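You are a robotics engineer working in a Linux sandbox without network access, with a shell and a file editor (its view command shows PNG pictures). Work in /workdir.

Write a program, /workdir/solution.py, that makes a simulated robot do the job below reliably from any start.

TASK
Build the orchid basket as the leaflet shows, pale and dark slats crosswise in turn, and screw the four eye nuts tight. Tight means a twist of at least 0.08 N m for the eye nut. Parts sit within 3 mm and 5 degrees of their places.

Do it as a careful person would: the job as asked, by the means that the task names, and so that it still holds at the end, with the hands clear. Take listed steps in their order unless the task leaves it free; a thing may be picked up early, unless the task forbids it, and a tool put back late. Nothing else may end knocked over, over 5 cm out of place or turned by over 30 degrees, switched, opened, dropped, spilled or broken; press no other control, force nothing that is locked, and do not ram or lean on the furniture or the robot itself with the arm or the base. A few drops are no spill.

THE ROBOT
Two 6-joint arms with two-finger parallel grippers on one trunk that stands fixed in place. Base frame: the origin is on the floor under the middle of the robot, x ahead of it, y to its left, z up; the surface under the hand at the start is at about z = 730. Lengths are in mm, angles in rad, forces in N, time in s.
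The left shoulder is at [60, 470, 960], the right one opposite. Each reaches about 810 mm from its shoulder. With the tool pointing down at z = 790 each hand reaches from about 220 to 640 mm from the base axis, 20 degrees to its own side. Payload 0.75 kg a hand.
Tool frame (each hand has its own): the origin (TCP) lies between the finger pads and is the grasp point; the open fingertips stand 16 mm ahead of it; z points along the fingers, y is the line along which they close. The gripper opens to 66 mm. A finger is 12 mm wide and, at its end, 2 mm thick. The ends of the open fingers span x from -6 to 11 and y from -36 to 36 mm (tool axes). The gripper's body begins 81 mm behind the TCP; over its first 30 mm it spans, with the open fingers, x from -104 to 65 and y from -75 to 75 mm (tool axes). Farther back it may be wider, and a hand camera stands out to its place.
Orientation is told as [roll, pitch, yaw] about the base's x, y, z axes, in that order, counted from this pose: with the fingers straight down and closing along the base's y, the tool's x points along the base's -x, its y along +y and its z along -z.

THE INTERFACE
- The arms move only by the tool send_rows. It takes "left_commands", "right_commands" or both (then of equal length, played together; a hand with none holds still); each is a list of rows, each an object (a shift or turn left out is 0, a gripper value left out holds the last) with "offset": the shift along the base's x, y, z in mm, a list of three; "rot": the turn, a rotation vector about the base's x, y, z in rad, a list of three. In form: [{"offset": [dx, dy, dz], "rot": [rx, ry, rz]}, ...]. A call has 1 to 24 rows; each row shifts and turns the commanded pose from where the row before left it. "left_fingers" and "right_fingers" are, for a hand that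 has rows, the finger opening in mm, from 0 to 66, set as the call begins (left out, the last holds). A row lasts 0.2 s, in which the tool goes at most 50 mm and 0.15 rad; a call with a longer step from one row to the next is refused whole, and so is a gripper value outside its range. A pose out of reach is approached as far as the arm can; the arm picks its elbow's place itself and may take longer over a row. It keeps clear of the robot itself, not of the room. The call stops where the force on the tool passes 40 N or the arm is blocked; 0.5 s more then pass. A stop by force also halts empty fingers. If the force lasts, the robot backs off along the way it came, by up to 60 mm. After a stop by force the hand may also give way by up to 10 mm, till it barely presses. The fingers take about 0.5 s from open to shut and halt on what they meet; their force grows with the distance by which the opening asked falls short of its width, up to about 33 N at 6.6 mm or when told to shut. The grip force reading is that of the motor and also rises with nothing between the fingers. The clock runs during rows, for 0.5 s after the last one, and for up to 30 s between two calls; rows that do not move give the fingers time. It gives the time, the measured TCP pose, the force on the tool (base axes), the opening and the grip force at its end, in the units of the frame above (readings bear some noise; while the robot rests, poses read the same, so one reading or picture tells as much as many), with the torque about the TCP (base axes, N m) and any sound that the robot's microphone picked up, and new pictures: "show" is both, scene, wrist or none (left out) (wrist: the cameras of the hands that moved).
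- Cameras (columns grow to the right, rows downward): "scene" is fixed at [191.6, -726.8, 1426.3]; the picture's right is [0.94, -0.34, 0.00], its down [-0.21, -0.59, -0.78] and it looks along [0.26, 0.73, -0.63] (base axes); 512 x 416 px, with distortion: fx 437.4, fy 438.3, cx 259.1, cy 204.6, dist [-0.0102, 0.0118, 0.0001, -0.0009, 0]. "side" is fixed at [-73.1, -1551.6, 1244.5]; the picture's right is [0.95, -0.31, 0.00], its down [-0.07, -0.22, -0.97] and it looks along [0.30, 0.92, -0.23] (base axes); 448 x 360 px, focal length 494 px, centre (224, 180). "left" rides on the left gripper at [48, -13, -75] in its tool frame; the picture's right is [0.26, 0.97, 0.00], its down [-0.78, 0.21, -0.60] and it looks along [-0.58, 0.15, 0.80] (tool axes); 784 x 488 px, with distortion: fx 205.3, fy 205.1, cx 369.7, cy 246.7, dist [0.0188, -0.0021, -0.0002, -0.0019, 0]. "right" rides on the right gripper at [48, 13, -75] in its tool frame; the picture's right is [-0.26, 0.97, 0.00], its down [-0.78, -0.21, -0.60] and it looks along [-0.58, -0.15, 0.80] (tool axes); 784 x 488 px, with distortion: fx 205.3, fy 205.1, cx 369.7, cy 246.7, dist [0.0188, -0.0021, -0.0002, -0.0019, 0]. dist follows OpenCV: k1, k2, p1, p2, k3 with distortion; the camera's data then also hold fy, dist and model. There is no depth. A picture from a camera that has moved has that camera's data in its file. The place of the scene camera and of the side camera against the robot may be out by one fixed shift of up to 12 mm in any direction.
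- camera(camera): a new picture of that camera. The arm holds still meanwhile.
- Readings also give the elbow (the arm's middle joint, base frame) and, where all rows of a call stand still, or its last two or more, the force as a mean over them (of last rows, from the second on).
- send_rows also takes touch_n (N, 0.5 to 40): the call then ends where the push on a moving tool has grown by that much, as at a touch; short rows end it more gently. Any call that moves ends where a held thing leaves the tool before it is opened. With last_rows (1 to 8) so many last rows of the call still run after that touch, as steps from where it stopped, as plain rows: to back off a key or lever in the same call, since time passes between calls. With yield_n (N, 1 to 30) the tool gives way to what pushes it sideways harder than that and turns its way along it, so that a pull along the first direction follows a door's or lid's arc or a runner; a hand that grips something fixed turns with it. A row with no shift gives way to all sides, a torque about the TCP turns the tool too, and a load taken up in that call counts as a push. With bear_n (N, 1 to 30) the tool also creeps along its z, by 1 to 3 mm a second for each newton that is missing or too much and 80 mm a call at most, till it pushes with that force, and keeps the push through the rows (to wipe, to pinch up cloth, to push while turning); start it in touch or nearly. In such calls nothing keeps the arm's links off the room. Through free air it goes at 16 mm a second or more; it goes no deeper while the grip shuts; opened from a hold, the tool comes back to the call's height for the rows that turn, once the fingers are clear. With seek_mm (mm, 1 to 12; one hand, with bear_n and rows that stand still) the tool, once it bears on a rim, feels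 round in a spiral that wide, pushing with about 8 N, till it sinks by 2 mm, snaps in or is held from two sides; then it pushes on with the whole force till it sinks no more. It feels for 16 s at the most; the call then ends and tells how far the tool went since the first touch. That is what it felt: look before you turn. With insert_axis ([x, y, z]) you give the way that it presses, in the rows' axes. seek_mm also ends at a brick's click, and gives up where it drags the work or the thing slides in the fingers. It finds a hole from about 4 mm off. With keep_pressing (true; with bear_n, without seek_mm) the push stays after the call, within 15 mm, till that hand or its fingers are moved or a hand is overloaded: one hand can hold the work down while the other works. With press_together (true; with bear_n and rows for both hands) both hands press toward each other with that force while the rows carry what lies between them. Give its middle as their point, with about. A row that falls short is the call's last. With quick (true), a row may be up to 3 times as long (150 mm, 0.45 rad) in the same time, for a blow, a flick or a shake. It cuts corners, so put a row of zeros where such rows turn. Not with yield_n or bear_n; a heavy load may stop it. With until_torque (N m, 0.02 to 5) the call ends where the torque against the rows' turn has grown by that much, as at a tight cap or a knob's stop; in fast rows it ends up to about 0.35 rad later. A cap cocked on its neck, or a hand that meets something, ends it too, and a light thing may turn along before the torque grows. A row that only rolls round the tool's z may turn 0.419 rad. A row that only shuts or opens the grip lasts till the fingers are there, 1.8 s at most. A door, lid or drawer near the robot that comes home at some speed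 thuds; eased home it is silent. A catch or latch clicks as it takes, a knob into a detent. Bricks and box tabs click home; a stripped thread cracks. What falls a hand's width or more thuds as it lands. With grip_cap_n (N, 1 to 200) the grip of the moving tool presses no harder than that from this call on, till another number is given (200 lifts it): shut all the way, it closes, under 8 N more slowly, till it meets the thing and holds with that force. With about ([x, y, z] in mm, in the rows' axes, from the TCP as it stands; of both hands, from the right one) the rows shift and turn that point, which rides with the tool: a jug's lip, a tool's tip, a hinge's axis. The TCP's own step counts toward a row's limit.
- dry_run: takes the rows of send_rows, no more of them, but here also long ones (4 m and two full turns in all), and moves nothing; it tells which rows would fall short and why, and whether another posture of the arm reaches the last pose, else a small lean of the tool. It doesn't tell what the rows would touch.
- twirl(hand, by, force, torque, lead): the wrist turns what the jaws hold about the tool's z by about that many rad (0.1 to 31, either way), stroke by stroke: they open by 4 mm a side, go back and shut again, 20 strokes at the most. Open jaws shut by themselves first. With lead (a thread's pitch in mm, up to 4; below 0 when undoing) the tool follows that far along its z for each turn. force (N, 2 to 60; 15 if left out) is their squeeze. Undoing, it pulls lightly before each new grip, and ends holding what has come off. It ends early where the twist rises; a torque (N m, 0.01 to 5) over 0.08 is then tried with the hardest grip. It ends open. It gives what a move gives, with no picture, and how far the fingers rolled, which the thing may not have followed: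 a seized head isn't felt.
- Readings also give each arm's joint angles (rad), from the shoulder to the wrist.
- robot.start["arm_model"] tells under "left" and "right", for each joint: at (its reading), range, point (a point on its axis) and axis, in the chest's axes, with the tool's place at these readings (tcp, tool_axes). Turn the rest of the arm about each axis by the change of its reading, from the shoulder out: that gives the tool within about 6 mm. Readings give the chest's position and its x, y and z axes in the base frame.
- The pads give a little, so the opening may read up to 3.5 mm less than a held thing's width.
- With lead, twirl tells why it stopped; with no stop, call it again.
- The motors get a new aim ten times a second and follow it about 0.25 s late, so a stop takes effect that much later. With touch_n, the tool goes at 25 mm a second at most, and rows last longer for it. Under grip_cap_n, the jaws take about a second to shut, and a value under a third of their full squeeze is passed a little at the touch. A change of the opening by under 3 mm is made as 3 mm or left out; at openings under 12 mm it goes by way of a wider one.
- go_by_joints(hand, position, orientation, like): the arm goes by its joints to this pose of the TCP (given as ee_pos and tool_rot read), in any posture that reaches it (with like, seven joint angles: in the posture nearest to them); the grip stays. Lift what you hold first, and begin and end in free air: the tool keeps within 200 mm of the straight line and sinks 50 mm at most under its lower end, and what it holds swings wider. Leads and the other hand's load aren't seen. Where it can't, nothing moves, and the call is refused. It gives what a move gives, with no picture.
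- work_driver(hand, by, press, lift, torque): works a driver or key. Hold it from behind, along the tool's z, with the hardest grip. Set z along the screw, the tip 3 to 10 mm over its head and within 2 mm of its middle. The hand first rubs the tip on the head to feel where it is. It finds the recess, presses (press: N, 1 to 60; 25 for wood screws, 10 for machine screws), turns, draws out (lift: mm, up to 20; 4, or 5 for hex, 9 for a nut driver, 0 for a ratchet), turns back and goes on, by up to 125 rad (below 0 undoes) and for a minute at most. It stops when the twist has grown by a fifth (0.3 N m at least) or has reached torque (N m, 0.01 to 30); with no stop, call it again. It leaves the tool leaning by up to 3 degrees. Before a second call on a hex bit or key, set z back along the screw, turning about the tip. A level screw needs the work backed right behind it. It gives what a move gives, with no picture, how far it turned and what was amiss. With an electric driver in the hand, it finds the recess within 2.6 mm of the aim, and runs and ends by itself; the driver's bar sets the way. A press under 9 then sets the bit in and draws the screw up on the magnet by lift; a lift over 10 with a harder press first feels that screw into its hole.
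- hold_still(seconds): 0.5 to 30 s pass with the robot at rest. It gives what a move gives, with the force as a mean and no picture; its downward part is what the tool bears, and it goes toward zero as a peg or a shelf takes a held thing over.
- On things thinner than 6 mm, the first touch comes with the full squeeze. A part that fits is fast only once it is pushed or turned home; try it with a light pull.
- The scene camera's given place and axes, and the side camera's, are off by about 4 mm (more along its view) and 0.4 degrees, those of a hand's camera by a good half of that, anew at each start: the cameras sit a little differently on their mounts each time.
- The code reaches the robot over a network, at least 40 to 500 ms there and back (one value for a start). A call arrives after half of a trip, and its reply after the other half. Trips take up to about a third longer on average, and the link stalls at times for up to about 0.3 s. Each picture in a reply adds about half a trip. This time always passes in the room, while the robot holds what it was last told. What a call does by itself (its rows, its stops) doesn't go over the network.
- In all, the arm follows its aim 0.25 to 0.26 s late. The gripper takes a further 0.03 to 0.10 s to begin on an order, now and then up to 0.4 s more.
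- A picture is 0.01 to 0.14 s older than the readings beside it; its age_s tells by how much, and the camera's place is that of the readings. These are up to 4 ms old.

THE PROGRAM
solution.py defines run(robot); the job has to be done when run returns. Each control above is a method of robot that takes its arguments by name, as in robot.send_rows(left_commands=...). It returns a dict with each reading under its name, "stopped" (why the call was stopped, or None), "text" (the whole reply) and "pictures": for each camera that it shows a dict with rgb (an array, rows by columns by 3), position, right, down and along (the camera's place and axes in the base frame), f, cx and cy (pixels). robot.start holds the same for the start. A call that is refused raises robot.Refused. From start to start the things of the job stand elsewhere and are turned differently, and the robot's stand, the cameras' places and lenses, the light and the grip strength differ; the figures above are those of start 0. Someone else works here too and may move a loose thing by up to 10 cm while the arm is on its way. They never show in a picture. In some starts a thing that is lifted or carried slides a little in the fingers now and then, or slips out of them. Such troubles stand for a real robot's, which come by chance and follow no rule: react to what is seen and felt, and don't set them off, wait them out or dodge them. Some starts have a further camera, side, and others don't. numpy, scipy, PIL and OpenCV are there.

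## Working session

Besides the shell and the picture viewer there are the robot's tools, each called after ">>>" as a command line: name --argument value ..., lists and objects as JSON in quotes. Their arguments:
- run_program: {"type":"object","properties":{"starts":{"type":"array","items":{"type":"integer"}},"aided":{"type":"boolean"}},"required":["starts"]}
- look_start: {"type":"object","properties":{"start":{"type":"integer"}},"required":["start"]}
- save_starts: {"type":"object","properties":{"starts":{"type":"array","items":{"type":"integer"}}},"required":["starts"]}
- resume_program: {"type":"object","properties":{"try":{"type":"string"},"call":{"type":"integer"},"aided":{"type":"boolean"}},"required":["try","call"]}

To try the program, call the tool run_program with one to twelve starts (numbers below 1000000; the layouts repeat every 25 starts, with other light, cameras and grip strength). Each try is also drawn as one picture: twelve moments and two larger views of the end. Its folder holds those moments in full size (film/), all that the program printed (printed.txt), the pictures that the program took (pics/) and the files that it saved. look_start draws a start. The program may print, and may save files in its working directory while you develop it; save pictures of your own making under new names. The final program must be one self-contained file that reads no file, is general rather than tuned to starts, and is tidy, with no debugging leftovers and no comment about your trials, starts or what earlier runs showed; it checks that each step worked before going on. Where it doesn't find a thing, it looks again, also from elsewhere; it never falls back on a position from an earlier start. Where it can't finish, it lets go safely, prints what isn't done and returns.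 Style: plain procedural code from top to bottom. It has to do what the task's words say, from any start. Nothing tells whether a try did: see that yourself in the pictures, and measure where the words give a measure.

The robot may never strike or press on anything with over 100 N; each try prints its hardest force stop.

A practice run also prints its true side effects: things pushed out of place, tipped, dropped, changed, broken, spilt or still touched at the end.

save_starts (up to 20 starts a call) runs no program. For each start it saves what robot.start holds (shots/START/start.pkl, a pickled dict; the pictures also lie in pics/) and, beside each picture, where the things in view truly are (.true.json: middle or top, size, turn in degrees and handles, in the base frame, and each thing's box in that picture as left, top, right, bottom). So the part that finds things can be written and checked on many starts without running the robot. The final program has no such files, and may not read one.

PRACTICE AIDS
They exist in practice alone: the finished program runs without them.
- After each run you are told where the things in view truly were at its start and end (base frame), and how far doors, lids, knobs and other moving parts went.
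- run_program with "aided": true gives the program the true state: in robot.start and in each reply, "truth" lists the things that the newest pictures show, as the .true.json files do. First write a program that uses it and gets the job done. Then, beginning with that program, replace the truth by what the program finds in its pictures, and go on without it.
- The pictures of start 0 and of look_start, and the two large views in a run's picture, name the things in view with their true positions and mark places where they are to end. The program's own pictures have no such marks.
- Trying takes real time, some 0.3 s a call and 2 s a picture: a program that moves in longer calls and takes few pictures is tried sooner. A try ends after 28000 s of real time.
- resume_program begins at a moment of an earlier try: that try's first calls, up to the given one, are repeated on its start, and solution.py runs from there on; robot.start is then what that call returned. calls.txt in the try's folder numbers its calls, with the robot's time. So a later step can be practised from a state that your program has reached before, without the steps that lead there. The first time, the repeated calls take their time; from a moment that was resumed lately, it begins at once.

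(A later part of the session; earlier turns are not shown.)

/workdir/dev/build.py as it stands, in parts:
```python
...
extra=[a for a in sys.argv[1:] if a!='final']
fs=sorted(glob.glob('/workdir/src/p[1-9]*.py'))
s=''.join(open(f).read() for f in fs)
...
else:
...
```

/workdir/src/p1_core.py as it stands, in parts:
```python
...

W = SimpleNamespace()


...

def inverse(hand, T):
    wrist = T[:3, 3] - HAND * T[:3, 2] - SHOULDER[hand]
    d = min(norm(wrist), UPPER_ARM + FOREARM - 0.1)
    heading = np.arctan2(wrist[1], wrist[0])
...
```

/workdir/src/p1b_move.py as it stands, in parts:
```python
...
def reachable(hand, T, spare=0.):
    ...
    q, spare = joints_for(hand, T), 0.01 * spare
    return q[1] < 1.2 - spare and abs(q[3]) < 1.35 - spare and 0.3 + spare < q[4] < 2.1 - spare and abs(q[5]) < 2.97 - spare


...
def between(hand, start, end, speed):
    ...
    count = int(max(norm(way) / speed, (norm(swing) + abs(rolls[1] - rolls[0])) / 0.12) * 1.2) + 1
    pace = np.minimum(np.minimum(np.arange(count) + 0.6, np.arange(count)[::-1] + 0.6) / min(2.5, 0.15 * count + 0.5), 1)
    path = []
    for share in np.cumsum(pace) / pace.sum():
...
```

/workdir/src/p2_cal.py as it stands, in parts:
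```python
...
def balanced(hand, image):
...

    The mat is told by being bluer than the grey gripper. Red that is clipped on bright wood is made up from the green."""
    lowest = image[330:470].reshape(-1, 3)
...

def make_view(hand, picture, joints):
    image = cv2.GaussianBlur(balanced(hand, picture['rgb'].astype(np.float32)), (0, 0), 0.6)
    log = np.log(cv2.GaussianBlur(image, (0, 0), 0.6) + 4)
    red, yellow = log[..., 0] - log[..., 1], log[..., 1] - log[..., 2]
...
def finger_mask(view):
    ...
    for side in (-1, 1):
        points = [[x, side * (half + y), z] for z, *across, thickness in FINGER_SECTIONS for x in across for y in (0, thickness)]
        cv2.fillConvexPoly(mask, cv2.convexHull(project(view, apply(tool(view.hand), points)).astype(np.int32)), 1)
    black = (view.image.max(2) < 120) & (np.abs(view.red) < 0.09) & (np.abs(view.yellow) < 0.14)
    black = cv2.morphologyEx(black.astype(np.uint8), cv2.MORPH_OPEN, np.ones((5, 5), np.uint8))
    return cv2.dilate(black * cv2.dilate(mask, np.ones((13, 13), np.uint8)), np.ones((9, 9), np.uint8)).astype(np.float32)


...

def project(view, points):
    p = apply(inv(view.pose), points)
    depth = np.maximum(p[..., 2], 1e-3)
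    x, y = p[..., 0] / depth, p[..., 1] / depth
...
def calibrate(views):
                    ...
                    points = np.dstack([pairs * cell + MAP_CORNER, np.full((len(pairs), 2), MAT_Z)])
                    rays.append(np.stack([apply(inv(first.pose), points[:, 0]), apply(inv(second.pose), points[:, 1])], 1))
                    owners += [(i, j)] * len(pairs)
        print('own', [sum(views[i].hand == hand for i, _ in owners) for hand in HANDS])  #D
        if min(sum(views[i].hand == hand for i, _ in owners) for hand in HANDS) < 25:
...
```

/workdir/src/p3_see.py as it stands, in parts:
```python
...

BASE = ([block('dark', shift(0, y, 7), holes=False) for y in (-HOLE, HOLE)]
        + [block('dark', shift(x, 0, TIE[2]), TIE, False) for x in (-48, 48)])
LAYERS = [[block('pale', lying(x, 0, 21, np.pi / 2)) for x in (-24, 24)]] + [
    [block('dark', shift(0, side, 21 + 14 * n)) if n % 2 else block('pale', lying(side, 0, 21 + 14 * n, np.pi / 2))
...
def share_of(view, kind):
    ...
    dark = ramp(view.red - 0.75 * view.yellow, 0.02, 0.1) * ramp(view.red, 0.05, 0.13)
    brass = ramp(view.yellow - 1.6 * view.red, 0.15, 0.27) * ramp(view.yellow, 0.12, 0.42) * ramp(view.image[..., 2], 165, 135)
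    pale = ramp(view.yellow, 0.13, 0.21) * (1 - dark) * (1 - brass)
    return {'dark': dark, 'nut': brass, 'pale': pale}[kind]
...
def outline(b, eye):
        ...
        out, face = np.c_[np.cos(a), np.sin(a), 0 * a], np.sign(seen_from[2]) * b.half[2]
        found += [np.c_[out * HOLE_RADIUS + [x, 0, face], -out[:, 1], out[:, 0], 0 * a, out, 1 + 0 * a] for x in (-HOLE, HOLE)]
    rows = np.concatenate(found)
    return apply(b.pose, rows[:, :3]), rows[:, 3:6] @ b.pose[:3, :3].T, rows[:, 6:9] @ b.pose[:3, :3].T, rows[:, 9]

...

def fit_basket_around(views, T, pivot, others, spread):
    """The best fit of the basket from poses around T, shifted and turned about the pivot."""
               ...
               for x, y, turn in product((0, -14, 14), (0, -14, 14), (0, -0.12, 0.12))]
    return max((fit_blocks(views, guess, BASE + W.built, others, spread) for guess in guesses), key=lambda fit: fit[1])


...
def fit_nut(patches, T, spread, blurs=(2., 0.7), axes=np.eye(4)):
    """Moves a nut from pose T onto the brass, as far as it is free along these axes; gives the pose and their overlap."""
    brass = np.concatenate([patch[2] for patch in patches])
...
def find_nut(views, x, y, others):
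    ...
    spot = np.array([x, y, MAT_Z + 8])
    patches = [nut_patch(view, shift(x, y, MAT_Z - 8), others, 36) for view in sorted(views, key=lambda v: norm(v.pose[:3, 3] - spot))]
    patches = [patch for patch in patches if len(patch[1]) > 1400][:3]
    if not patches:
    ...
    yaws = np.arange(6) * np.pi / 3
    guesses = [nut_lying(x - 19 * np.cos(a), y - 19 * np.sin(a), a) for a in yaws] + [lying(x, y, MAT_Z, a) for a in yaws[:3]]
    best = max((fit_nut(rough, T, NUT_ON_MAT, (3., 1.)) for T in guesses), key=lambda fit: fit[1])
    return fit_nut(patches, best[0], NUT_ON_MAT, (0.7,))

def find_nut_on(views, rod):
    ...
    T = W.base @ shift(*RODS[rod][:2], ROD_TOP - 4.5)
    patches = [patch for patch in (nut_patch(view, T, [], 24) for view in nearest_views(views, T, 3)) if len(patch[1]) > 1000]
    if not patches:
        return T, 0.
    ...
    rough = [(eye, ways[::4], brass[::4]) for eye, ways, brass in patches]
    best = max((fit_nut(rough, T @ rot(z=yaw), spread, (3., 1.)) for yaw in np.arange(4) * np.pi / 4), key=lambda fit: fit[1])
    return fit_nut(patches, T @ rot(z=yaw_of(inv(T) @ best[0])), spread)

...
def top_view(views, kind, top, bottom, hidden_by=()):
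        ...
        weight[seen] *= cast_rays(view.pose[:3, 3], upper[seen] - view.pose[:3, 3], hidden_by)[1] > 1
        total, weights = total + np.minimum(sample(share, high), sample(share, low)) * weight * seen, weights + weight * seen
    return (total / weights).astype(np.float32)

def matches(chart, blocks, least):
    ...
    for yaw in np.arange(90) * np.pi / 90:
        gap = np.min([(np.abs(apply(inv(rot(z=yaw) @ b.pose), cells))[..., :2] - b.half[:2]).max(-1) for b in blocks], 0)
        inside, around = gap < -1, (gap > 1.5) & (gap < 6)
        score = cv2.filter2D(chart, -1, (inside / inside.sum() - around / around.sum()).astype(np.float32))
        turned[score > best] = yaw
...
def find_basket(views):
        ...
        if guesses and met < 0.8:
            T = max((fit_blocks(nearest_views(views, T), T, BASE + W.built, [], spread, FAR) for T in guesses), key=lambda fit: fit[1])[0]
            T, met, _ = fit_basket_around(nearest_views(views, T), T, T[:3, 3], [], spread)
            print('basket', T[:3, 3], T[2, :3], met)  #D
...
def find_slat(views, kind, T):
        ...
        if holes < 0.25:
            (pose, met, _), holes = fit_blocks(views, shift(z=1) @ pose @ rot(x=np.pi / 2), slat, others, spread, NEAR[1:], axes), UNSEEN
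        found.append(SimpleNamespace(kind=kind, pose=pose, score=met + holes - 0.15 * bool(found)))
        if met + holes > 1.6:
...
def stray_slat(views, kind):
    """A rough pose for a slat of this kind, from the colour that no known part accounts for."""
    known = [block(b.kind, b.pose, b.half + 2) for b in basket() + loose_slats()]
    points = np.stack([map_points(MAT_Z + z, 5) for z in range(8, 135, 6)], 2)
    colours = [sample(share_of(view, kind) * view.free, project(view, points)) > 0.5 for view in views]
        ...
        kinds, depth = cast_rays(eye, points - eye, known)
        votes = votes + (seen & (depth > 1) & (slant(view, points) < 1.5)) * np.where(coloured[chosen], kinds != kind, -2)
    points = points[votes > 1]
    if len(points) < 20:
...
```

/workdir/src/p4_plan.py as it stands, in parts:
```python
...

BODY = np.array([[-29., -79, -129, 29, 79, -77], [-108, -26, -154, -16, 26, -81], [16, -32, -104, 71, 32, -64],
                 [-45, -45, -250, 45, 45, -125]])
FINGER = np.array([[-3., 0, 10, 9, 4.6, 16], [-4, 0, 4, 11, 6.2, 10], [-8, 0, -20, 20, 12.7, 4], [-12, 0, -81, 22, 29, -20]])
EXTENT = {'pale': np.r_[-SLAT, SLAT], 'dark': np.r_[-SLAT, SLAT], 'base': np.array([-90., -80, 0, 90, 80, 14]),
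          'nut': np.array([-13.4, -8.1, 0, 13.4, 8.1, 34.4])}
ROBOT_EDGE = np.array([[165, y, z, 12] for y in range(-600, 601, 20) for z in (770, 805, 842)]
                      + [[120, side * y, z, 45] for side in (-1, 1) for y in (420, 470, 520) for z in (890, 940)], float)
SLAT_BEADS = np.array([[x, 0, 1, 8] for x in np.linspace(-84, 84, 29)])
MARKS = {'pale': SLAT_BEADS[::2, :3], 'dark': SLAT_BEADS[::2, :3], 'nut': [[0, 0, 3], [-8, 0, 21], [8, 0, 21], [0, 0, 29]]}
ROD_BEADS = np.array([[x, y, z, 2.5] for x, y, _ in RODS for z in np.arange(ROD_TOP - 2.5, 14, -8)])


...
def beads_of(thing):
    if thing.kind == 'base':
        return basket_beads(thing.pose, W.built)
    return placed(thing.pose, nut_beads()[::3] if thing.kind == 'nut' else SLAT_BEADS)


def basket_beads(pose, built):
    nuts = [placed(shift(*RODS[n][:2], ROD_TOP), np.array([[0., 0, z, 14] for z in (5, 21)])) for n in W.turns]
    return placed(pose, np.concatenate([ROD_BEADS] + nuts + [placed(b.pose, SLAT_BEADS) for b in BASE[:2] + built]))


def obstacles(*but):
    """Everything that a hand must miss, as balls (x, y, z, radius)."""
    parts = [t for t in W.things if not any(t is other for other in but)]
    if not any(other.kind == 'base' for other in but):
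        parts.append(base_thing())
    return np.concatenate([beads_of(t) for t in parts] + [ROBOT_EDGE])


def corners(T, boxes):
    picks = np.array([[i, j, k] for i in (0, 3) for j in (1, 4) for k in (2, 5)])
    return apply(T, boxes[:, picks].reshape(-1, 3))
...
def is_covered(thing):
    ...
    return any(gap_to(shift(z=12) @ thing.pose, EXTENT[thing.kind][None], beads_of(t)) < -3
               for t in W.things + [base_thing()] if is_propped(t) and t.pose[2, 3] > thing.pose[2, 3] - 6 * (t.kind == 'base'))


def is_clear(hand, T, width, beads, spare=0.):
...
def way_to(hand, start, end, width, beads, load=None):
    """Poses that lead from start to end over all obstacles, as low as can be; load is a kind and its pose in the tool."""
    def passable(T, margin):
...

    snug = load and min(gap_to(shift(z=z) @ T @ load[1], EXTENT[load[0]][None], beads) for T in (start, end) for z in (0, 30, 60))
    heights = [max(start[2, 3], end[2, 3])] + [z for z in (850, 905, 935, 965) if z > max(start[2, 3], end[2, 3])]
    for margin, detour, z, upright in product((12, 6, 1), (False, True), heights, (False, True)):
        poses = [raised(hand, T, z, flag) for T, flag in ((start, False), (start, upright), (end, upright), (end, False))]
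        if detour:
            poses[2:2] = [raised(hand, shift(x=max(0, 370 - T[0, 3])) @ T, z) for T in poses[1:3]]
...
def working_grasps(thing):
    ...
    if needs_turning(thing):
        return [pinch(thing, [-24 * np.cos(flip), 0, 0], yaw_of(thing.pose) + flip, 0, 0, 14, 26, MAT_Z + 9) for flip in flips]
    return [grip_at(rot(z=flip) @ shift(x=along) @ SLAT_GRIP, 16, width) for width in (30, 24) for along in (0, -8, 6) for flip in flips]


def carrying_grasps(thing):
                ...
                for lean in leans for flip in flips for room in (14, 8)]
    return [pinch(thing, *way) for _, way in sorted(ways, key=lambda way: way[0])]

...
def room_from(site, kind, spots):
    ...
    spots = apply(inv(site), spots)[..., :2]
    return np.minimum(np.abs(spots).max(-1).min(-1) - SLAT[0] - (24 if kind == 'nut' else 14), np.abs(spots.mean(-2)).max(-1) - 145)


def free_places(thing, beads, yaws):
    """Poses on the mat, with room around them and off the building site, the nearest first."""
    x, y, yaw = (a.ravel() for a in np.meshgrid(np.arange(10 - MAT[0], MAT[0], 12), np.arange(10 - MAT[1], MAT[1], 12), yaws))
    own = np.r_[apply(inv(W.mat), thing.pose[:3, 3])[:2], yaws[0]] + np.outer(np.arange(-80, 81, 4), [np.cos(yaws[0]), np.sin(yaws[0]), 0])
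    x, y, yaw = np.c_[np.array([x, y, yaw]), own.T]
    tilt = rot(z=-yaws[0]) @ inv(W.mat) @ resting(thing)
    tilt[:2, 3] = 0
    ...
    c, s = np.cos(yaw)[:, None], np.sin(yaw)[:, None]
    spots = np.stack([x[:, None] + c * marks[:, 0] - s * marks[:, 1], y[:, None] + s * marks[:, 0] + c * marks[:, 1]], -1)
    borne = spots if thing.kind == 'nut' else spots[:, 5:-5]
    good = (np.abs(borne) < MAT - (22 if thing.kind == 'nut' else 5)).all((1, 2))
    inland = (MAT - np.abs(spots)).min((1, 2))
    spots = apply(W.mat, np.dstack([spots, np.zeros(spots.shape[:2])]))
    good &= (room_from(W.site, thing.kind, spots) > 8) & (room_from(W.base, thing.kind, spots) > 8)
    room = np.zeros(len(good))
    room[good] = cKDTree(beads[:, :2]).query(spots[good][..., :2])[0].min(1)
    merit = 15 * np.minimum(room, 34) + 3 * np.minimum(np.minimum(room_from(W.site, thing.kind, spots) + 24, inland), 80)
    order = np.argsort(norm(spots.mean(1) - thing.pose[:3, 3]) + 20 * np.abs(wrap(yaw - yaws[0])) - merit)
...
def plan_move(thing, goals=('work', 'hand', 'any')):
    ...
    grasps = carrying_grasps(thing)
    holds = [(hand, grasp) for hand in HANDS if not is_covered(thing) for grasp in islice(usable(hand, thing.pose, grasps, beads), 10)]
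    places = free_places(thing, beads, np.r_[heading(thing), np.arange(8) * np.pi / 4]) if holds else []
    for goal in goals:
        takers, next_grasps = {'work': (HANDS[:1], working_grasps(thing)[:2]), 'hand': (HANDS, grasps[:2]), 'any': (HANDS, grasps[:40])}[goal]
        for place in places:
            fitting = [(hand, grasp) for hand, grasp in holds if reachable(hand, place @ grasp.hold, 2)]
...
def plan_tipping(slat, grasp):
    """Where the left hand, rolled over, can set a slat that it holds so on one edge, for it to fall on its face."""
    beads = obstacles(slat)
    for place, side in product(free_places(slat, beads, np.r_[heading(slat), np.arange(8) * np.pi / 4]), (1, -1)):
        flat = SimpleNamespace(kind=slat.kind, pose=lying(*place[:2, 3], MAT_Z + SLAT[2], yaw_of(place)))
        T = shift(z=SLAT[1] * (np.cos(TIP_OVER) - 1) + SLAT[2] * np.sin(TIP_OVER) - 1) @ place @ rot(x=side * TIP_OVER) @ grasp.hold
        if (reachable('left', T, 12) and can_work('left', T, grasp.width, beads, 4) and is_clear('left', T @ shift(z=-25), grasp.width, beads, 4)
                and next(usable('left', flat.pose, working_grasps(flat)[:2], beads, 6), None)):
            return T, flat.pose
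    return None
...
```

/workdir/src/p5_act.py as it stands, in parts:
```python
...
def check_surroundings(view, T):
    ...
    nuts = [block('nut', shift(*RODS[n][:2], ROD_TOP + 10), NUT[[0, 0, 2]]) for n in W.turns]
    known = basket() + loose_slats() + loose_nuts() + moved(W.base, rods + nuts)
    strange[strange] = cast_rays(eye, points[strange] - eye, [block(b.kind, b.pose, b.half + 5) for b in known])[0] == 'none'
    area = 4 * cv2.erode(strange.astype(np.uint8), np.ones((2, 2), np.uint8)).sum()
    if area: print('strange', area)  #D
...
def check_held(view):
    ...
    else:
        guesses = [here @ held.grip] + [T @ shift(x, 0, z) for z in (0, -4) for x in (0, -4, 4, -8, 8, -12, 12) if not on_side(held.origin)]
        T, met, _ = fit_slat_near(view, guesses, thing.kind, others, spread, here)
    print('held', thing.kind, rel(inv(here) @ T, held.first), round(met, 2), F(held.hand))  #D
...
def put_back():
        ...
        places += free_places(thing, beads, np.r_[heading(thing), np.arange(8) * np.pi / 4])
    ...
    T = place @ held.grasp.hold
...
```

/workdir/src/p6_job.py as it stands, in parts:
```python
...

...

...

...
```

```bash
cd /workdir; rm -rf dev/old/src_032a; cp -r src dev/old/src_032a; cat > /tmp/tidy.py <<'E'
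def sub(p,old,new):
    p='/workdir/src/'+p; s=open(p).read(); assert s.count(old)==1,(p,old,s.count(old)); open(p,'w').write(s.replace(old,new))
p='p1_core.py'
sub(p,"W = SimpleNamespace()\n","W = SimpleNamespace()  # What is known of the robot and the work; begin() sets it up.\n")
sub(p,"def inverse(hand, T):\n",'def inverse(hand, T):\n    """The joint angles for a tool pose, with the elbow up."""\n')
p='p1b_move.py'
sub(p,"    return q[1] < 1.2 - spare and abs(q[3]) < 1.35 - spare and 0.3 + spare < q[4] < 2.1 - spare and abs(q[5]) < 2.97 - spare\n",
"    return (q[1] < 1.2 - spare and abs(q[3]) < 1.35 - spare and 0.3 + spare < q[4] < 2.1 - spare\n            and abs(q[5]) < 2.97 - spare)\n")
sub(p,"    pace = np.minimum(np.minimum(np.arange(count) + 0.6, np.arange(count)[::-1] + 0.6) / min(2.5, 0.15 * count + 0.5), 1)\n",
"    from_ends = np.minimum(np.arange(count), np.arange(count)[::-1]) + 0.6\n    pace = np.minimum(from_ends / min(2.5, 0.15 * count + 0.5), 1)\n")
p='p2_cal.py'
sub(p,"    The mat is told by being bluer than the grey gripper. Red that is clipped on bright wood is made up from the green.\"\"\"",
"    The mat is told by being bluer than the grey gripper. Clipped red on bright wood is made up from the green.\"\"\"")
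sub(p,"def make_view(hand, picture, joints):\n",'def make_view(hand, picture, joints):\n    """A picture with its colour ratios, its camera\'s true pose, and the pixels that the fingers leave free."""\n')
sub(p,"def project(view, points):\n",'def project(view, points):\n    """The pixels at which these points appear."""\n')
sub(p,"        points = [[x, side * (half + y), z] for z, *across, thickness in FINGER_SECTIONS for x in across for y in (0, thickness)]\n",
"        points = [[x, side * (half + y), z]\n                  for z, *across, thickness in FINGER_SECTIONS for x in across for y in (0, thickness)]\n")
sub(p,"    return cv2.dilate(black * cv2.dilate(mask, np.ones((13, 13), np.uint8)), np.ones((9, 9), np.uint8)).astype(np.float32)\n",
"    black *= cv2.dilate(mask, np.ones((13, 13), np.uint8))\n    return cv2.dilate(black, np.ones((9, 9), np.uint8)).astype(np.float32)\n")
sub(p,"                    rays.append(np.stack([apply(inv(first.pose), points[:, 0]), apply(inv(second.pose), points[:, 1])], 1))\n",
"                    rays.append(np.stack([apply(inv(first.pose), points[:, 0]),\n                                          apply(inv(second.pose), points[:, 1])], 1))\n")
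p='p3_see.py'
sub(p,"    brass = ramp(view.yellow - 1.6 * view.red, 0.15, 0.27) * ramp(view.yellow, 0.12, 0.42) * ramp(view.image[..., 2], 165, 135)\n",
"    brass = (ramp(view.yellow - 1.6 * view.red, 0.15, 0.27) * ramp(view.yellow, 0.12, 0.42)\n             * ramp(view.image[..., 2], 165, 135))\n")
sub(p,"        found += [np.c_[out * HOLE_RADIUS + [x, 0, face], -out[:, 1], out[:, 0], 0 * a, out, 1 + 0 * a] for x in (-HOLE, HOLE)]\n",
"        found += [np.c_[out * HOLE_RADIUS + [x, 0, face], -out[:, 1], out[:, 0], 0 * a, out, 1 + 0 * a]\n                  for x in (-HOLE, HOLE)]\n")
sub(p,'"""Moves a nut from pose T onto the brass, as far as it is free along these axes; gives the pose and their overlap."""',
'"""Moves a nut from pose T onto the brass, as far as it is free along these axes; gives the pose and the overlap."""')
sub(p,"    patches = [nut_patch(view, shift(x, y, MAT_Z - 8), others, 36) for view in sorted(views, key=lambda v: norm(v.pose[:3, 3] - spot))]\n",
"    views = sorted(views, key=lambda view: norm(view.pose[:3, 3] - spot))\n    patches = [nut_patch(view, shift(x, y, MAT_Z - 8), others, 36) for view in views]\n")
sub(p,"    guesses = [nut_lying(x - 19 * np.cos(a), y - 19 * np.sin(a), a) for a in yaws] + [lying(x, y, MAT_Z, a) for a in yaws[:3]]\n",
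"    guesses = [nut_lying(x - 19 * np.cos(a), y - 19 * np.sin(a), a) for a in yaws]\n    guesses += [lying(x, y, MAT_Z, a) for a in yaws[:3]]\n")
sub(p,"    patches = [patch for patch in (nut_patch(view, T, [], 24) for view in nearest_views(views, T, 3)) if len(patch[1]) > 1000]\n",
"    patches = [nut_patch(view, T, [], 24) for view in nearest_views(views, T, 3)]\n    patches = [patch for patch in patches if len(patch[1]) > 1000]\n")
sub(p,"    best = max((fit_nut(rough, T @ rot(z=yaw), spread, (3., 1.)) for yaw in np.arange(4) * np.pi / 4), key=lambda fit: fit[1])\n",
"    best = best_of(fit_nut(rough, T @ rot(z=yaw), spread, (3., 1.)) for yaw in np.arange(4) * np.pi / 4)\n")
sub(p,"    best = max((fit_nut(rough, T, NUT_ON_MAT, (3., 1.)) for T in guesses), key=lambda fit: fit[1])\n",
"    best = best_of(fit_nut(rough, T, NUT_ON_MAT, (3., 1.)) for T in guesses)\n")
sub(p,"    return max((fit_blocks(views, guess, BASE + W.built, others, spread) for guess in guesses), key=lambda fit: fit[1])\n",
"    return best_of(fit_blocks(views, guess, BASE + W.built, others, spread) for guess in guesses)\n")
sub(p,"def fit_basket_around(","def best_of(fits):\n    return max(fits, key=lambda fit: fit[1])\n\n\ndef fit_basket_around(")
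sub(p,"            T = max((fit_blocks(nearest_views(views, T), T, BASE + W.built, [], spread, FAR) for T in guesses), key=lambda fit: fit[1])[0]\n",
"            T = best_of(fit_blocks(nearest_views(views, T), T, BASE + W.built, [], spread, FAR) for T in guesses)[0]\n")
sub(p,"        total, weights = total + np.minimum(sample(share, high), sample(share, low)) * weight * seen, weights + weight * seen\n",
"        total = total + np.minimum(sample(share, high), sample(share, low)) * weight * seen\n        weights = weights + weight * seen\n")
sub(p,"        gap = np.min([(np.abs(apply(inv(rot(z=yaw) @ b.pose), cells))[..., :2] - b.half[:2]).max(-1) for b in blocks], 0)\n",
"        gap = np.min([(np.abs(apply(inv(rot(z=yaw) @ b.pose), cells))[..., :2] - b.half[:2]).max(-1)\n                      for b in blocks], 0)\n")
sub(p,"            (pose, met, _), holes = fit_blocks(views, shift(z=1) @ pose @ rot(x=np.pi / 2), slat, others, spread, NEAR[1:], axes), UNSEEN\n",
"            tipped, holes = shift(z=1) @ pose @ rot(x=np.pi / 2), UNSEEN\n            pose, met, _ = fit_blocks(views, tipped, slat, others, spread, NEAR[1:], axes)\n")
sub(p,"        votes = votes + (seen & (depth > 1) & (slant(view, points) < 1.5)) * np.where(coloured[chosen], kinds != kind, -2)\n",
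"        seen &= (depth > 1) & (slant(view, points) < 1.5)\n        votes = votes + seen * np.where(coloured[chosen], kinds != kind, -2)\n")
p='p4_plan.py'
sub(p,"FINGER = np.array([[-3., 0, 10, 9, 4.6, 16], [-4, 0, 4, 11, 6.2, 10], [-8, 0, -20, 20, 12.7, 4], [-12, 0, -81, 22, 29, -20]])\n",
"FINGER = np.array([[-3., 0, 10, 9, 4.6, 16], [-4, 0, 4, 11, 6.2, 10], [-8, 0, -20, 20, 12.7, 4],\n                   [-12, 0, -81, 22, 29, -20]])\n")
sub(p,"BODY = np.array(","# Boxes are given by their lowest and highest corners, balls by their middle and radius.\nBODY = np.array(")
sub(p,"""ROBOT_EDGE = np.array([[165, y, z, 12] for y in range(-600, 601, 20) for z in (770, 805, 842)]
                      + [[120, side * y, z, 45] for side in (-1, 1) for y in (420, 470, 520) for z in (890, 940)], float)
""","""ROBOT_EDGE = np.array([[165., y, z, 12] for y in range(-600, 601, 20) for z in (770, 805, 842)]
                      + [[120, side * y, z, 45] for side in (-1, 1) for y in (420, 470, 520) for z in (890, 940)])
""")
sub(p,"MARKS = {'pale': SLAT_BEADS[::2, :3], 'dark': SLAT_BEADS[::2, :3], 'nut': [[0, 0, 3], [-8, 0, 21], [8, 0, 21], [0, 0, 29]]}\n",
"MARKS = {'pale': SLAT_BEADS[::2, :3], 'dark': SLAT_BEADS[::2, :3],\n         'nut': [[0, 0, 3], [-8, 0, 21], [8, 0, 21], [0, 0, 29]]}\n")
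sub(p,"               for t in W.things + [base_thing()] if is_propped(t) and t.pose[2, 3] > thing.pose[2, 3] - 6 * (t.kind == 'base'))\n",
"               for t in W.things + [base_thing()]\n               if is_propped(t) and t.pose[2, 3] > thing.pose[2, 3] - 6 * (t.kind == 'base'))\n")
sub(p,'"""Poses that lead from start to end over all obstacles, as low as can be; load is a kind and its pose in the tool."""',
'"""Poses from start to end over all obstacles, as low as can be; load is a kind and its pose in the tool."""')
sub(p,"    snug = load and min(gap_to(shift(z=z) @ T @ load[1], EXTENT[load[0]][None], beads) for T in (start, end) for z in (0, 30, 60))\n",
"    snug = load and min(gap_to(shift(z=z) @ T @ load[1], EXTENT[load[0]][None], beads)\n                        for T in (start, end) for z in (0, 30, 60))\n")
sub(p,"        poses = [raised(hand, T, z, flag) for T, flag in ((start, False), (start, upright), (end, upright), (end, False))]\n",
"        poses = [raised(hand, start, z), raised(hand, start, z, upright),\n                 raised(hand, end, z, upright), raised(hand, end, z)]\n")
sub(p,"        return [pinch(thing, [-24 * np.cos(flip), 0, 0], yaw_of(thing.pose) + flip, 0, 0, 14, 26, MAT_Z + 9) for flip in flips]\n",
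"        return [pinch(thing, [-24 * np.cos(flip), 0, 0], yaw_of(thing.pose) + flip, 0, 0, 14, 26, MAT_Z + 9)\n                for flip in flips]\n")
sub(p,"    return [grip_at(rot(z=flip) @ shift(x=along) @ SLAT_GRIP, 16, width) for width in (30, 24) for along in (0, -8, 6) for flip in flips]\n",
"    return [grip_at(rot(z=flip) @ shift(x=along) @ SLAT_GRIP, 16, width)\n            for width, along, flip in product((30, 24), (0, -8, 6), flips)]\n")
s=open('/workdir/src/'+p).read()
old=s[s.index("    if thing.kind == 'base':\n        ways"):s.index("    return [pinch(thing, *way) for _, way")]
sub(p,old,'''    if thing.kind == 'base':
        ways = [(abs(lean) + abs(turn),
                 (rod + [0, 0, ROD_TOP - 16], yaw_of(T) + np.arctan2(rod[0], -rod[1]) + turn + flip, lean, 0, 5, 24,
                  MAT_Z + ROD_TOP - 30))
                for rod, turn, lean, flip in product(RODS, (0, -0.8, 0.8, 1.57), leans[:3], flips)]
    elif thing.kind != 'nut':
        size, rolls = 2 * SLAT[2 if on_side(T) else 1], (0, -0.15, 0.15, -0.3, 0.3, -0.48, 0.48)
        ways = [(abs(lean) + 2 * abs(roll) + abs(x) / 150 - width / 60,
                 ([x, 0, 0], yaw_of(T) + flip, lean, roll, size, width, MAT_Z + 2 - 6 * abs(roll)))
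                for x, lean, roll, flip, width in product((0, -27, 27, -55, 55), leans, rolls, flips, (30, 23))]
    elif standing(T):
        ways = [(abs(lean) + turn, ([0, 0, RING_CENTRE], yaw_of(T) + turn + flip, lean, 0, size, size + 16, MAT_Z + 16))
                for (turn, size), lean, flip in product(((0, 5.8), (np.pi / 2, 26.8)), leans, flips)]
    else:
        yaw = np.arctan2(T[1, 2], T[0, 2])
        spans = [(np.pi / 2, 16.5, 34.4)] + [(turn, 21, 26.8) for turn in (0, -0.3, 0.3, -0.6, 0.6)]
        ways = [(abs(lean) + abs(turn) / 3 - room / 40,
                 ([0, 0, along], yaw + turn + flip, lean, 0, size, size + room, MAT_Z - 0.5))
                for (turn, along, size), lean, flip, room in product(spans, leans, flips, (14, 8))]
''')
sub(p,"    return np.minimum(np.abs(spots).max(-1).min(-1) - SLAT[0] - (24 if kind == 'nut' else 14), np.abs(spots.mean(-2)).max(-1) - 145)\n",
"    return np.minimum(np.abs(spots).max(-1).min(-1) - SLAT[0] - (24 if kind == 'nut' else 14),\n                      np.abs(spots.mean(-2)).max(-1) - 145)\n")
sub(p,"""    x, y, yaw = (a.ravel() for a in np.meshgrid(np.arange(10 - MAT[0], MAT[0], 12), np.arange(10 - MAT[1], MAT[1], 12), yaws))
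    own = np.r_[apply(inv(W.mat), thing.pose[:3, 3])[:2], yaws[0]] + np.outer(np.arange(-80, 81, 4), [np.cos(yaws[0]), np.sin(yaws[0]), 0])
    x, y, yaw = np.c_[np.array([x, y, yaw]), own.T]
""","""    grid = np.meshgrid(np.arange(10 - MAT[0], MAT[0], 12), np.arange(10 - MAT[1], MAT[1], 12), yaws)
    in_line = (np.r_[apply(inv(W.mat), thing.pose[:3, 3])[:2], yaws[0]]
               + np.outer(np.arange(-80, 81, 4), [np.cos(yaws[0]), np.sin(yaws[0]), 0]))
    x, y, yaw = np.c_[np.reshape(grid, (3, -1)), in_line.T]
""")
sub(p,"    spots = np.stack([x[:, None] + c * marks[:, 0] - s * marks[:, 1], y[:, None] + s * marks[:, 0] + c * marks[:, 1]], -1)\n",
"    spots = np.stack([x[:, None] + c * marks[:, 0] - s * marks[:, 1],\n                      y[:, None] + s * marks[:, 0] + c * marks[:, 1]], -1)\n")
sub(p,"    good &= (room_from(W.site, thing.kind, spots) > 8) & (room_from(W.base, thing.kind, spots) > 8)\n",
"    off_site = room_from(W.site, thing.kind, spots)\n    good &= (off_site > 8) & (room_from(W.base, thing.kind, spots) > 8)\n")
sub(p,"np.minimum(np.minimum(room_from(W.site, thing.kind, spots) + 24, inland), 80)","np.minimum(np.minimum(off_site + 24, inland), 80)")
sub(p,"    holds = [(hand, grasp) for hand in HANDS if not is_covered(thing) for grasp in islice(usable(hand, thing.pose, grasps, beads), 10)]\n",
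"    holds = [(hand, grasp) for hand in HANDS if not is_covered(thing)\n             for grasp in islice(usable(hand, thing.pose, grasps, beads), 10)]\n")
sub(p,"        takers, next_grasps = {'work': (HANDS[:1], working_grasps(thing)[:2]), 'hand': (HANDS, grasps[:2]), 'any': (HANDS, grasps[:40])}[goal]\n",
"        takers = HANDS[:1] if goal == 'work' else HANDS\n        next_grasps = {'work': working_grasps(thing)[:2], 'hand': grasps[:2], 'any': grasps[:40]}[goal]\n")
sub(p,"    beads = obstacles(slat)\n    for place, side","    beads, lift = obstacles(slat), SLAT[1] * (np.cos(TIP_OVER) - 1) + SLAT[2] * np.sin(TIP_OVER) - 1\n    for place, side")
sub(p,"        T = shift(z=SLAT[1] * (np.cos(TIP_OVER) - 1) + SLAT[2] * np.sin(TIP_OVER) - 1) @ place @ rot(x=side * TIP_OVER) @ grasp.hold\n",
"        T = shift(z=lift) @ place @ rot(x=side * TIP_OVER) @ grasp.hold\n")
sub(p,"can_work('left', T, grasp.width, beads, 4) and is_clear('left', T @ shift(z=-25), grasp.width, beads, 4)\n",
"can_work('left', T, grasp.width, beads, 4)\n                and is_clear('left', T @ shift(z=-25), grasp.width, beads, 4)\n")
p='p5_act.py'
sub(p,"    known = basket() + loose_slats() + loose_nuts() + moved(W.base, rods + nuts)\n    strange[strange] = cast_rays(eye, points[strange] - eye, [block(b.kind, b.pose, b.half + 5) for b in known])[0] == 'none'\n",
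"    known = swollen(basket() + loose_slats() + loose_nuts() + moved(W.base, rods + nuts), 5)\n    strange[strange] = cast_rays(eye, points[strange] - eye, known)[0] == 'none'\n")
sub('p3_see.py',"    known = [block(b.kind, b.pose, b.half + 2) for b in basket() + loose_slats()]\n","    known = swollen(basket() + loose_slats(), 2)\n")
sub('p3_see.py',"\n\nBASE = (","\n\ndef swollen(blocks, by):\n    return [block(b.kind, b.pose, b.half + by, b.holes) for b in blocks]\n\n\nBASE = (")
sub(p,"        guesses = [here @ held.grip] + [T @ shift(x, 0, z) for z in (0, -4) for x in (0, -4, 4, -8, 8, -12, 12) if not on_side(held.origin)]\n",
"        slides = [] if on_side(held.origin) else product((0, -4), (0, -4, 4, -8, 8, -12, 12))\n        guesses = [here @ held.grip] + [T @ shift(x, 0, z) for z, x in slides]\n")
sub(p,"    place = next((place for place in places if can_work(hand, place @ held.grasp.hold, held.grasp.width, beads, -2)), held.origin)\n",
"    place = next((place for place in places if can_work(hand, place @ held.grasp.hold, held.grasp.width, beads, -2)),\n                 held.origin)\n")
sub(p,'"""Opens the fingers, draws them out from under a slat that leans on one, and lifts them; gives the view from there."""',
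'"""Opens the fingers, draws them from under a slat that leans on one, and lifts them; gives the view from there."""')
sub(p,"               if all(is_clear('left', shift(z=z) @ W.base @ T @ grasp.tool, grasp.width, beads, 3) for z in (height - 20, height + 20))\n",
"               if all(is_clear('left', shift(z=z) @ W.base @ T @ grasp.tool, grasp.width, beads, 3)\n                      for z in (height - 20, height + 20))\n")
sub(p,"        above = next((T for T in (above @ shift(y=22), above @ shift(y=-40)) if is_clear('left', T, 20, beads, 12)), above)\n",
"        lookouts = (above @ shift(y=22), above @ shift(y=-40))\n        above = next((T for T in lookouts if is_clear('left', T, 20, beads, 12)), above)\n")
sub(p,'"""Turns the clamped nut in small steps till the twist has risen, or the basket turns along; tells whether it did."""',
'"""Turns the clamped nut in small steps; tells whether the twist has risen or the basket has begun to turn along."""')
p='p6_job.py'
sub(p,"def next_step():\n",'def next_step():\n    """Does the most urgent thing: frees heaped parts, clears the site, moves the base, fits a slat or a nut."""\n')
sub(p,"def clear_hands():\n",'def clear_hands():\n    """Lets go and parks both hands; tells whether that worked."""\n')
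sub(p,"def run(robot):\n",'def run(robot):\n    """Works on, taking stock anew after each setback, till the job is done or setbacks follow one another in vain."""\n')
E
python3 /tmp/tidy.py && python3 dev/build.py final && awk 'length>120 {print NR": "$0}' solution.py; cat dev/dryall.sh; python3 /tmp/t76c.py 031_start76 | tail -8
```

```text
1881 lines
# dev/dryall.sh P SEED
(timeout 560 python3 dev/dry.py $1 $2 0 1 2 3 4 5 6 7 8 9 10 11 12 > /tmp/d1.txt 2>&1 &  timeout 560 python3 dev/dry.py $1 $2 13 14 15 16 17 18 19 20 21 22 23 24 > /tmp/d2.txt 2>&1; wait)
cat /tmp/d1.txt /tmp/d2.txt | awk '{o=$1" "$2" "$3" "$4; for(i=5;i<=NF;i++) if ($i ~ /^!/) o=o" "$i" "$(i+1)" "$(i+2)" "$(i+3); print o}' | cut -c1-160 | head -30
dark [560.89 194.2  745.74] 3.12 [0. 0. 1.] [1.85]
dark [348.78 -40.9  745.96] 1.64 [ 0. -0.  1.] [1.7]
dark [569.87 -66.78 745.89] -0.0 [ 0. -0.  1.] [1.66]
nut [ 345.15 -166.5   749.56] [ 0.95  0.21 -0.23] 0.86 0.52301157
nut [ 367.73 -213.13  749.44] [ 0.9  -0.38 -0.23] 0.88 0.49877027
nut [351.1  242.04 749.34] [ 0.97 -0.02 -0.23] 0.9 0.4825562
nut [445.66 423.76 749.23] [-0.94  0.25 -0.23] 0.88 0.47337458
20
```

```bash
cd /workdir; time bash dev/dryall.sh 0 0; python3 dev/build.py; rm -rf dev/old/src_032; cp -r src dev/old/src_032
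```

```text
0 OK 39 14s
1 OK 40 13s
2 OK 40 14s
3 OK 39 14s
4 OK 42 16s
5 OK 41 16s
6 OK 40 11s
7 OK 39 10s
8 OK 39 13s
9 OK 39 15s
10 OK 39 15s
11 OK 38 10s
12 OK 40 10s
13 OK 41 16s
14 OK 39 14s
15 OK 39 12s
16 OK 37 9s
17 OK 40 12s
18 OK 40 11s
19 OK 38 13s
20 OK 40 15s
21 OK 40 14s
22 OK 40 18s
23 OK 40 14s
24 OK 40 12s
1967 lines
real	2m50.929s
user	5m24.810s
sys	0m1.859s
```

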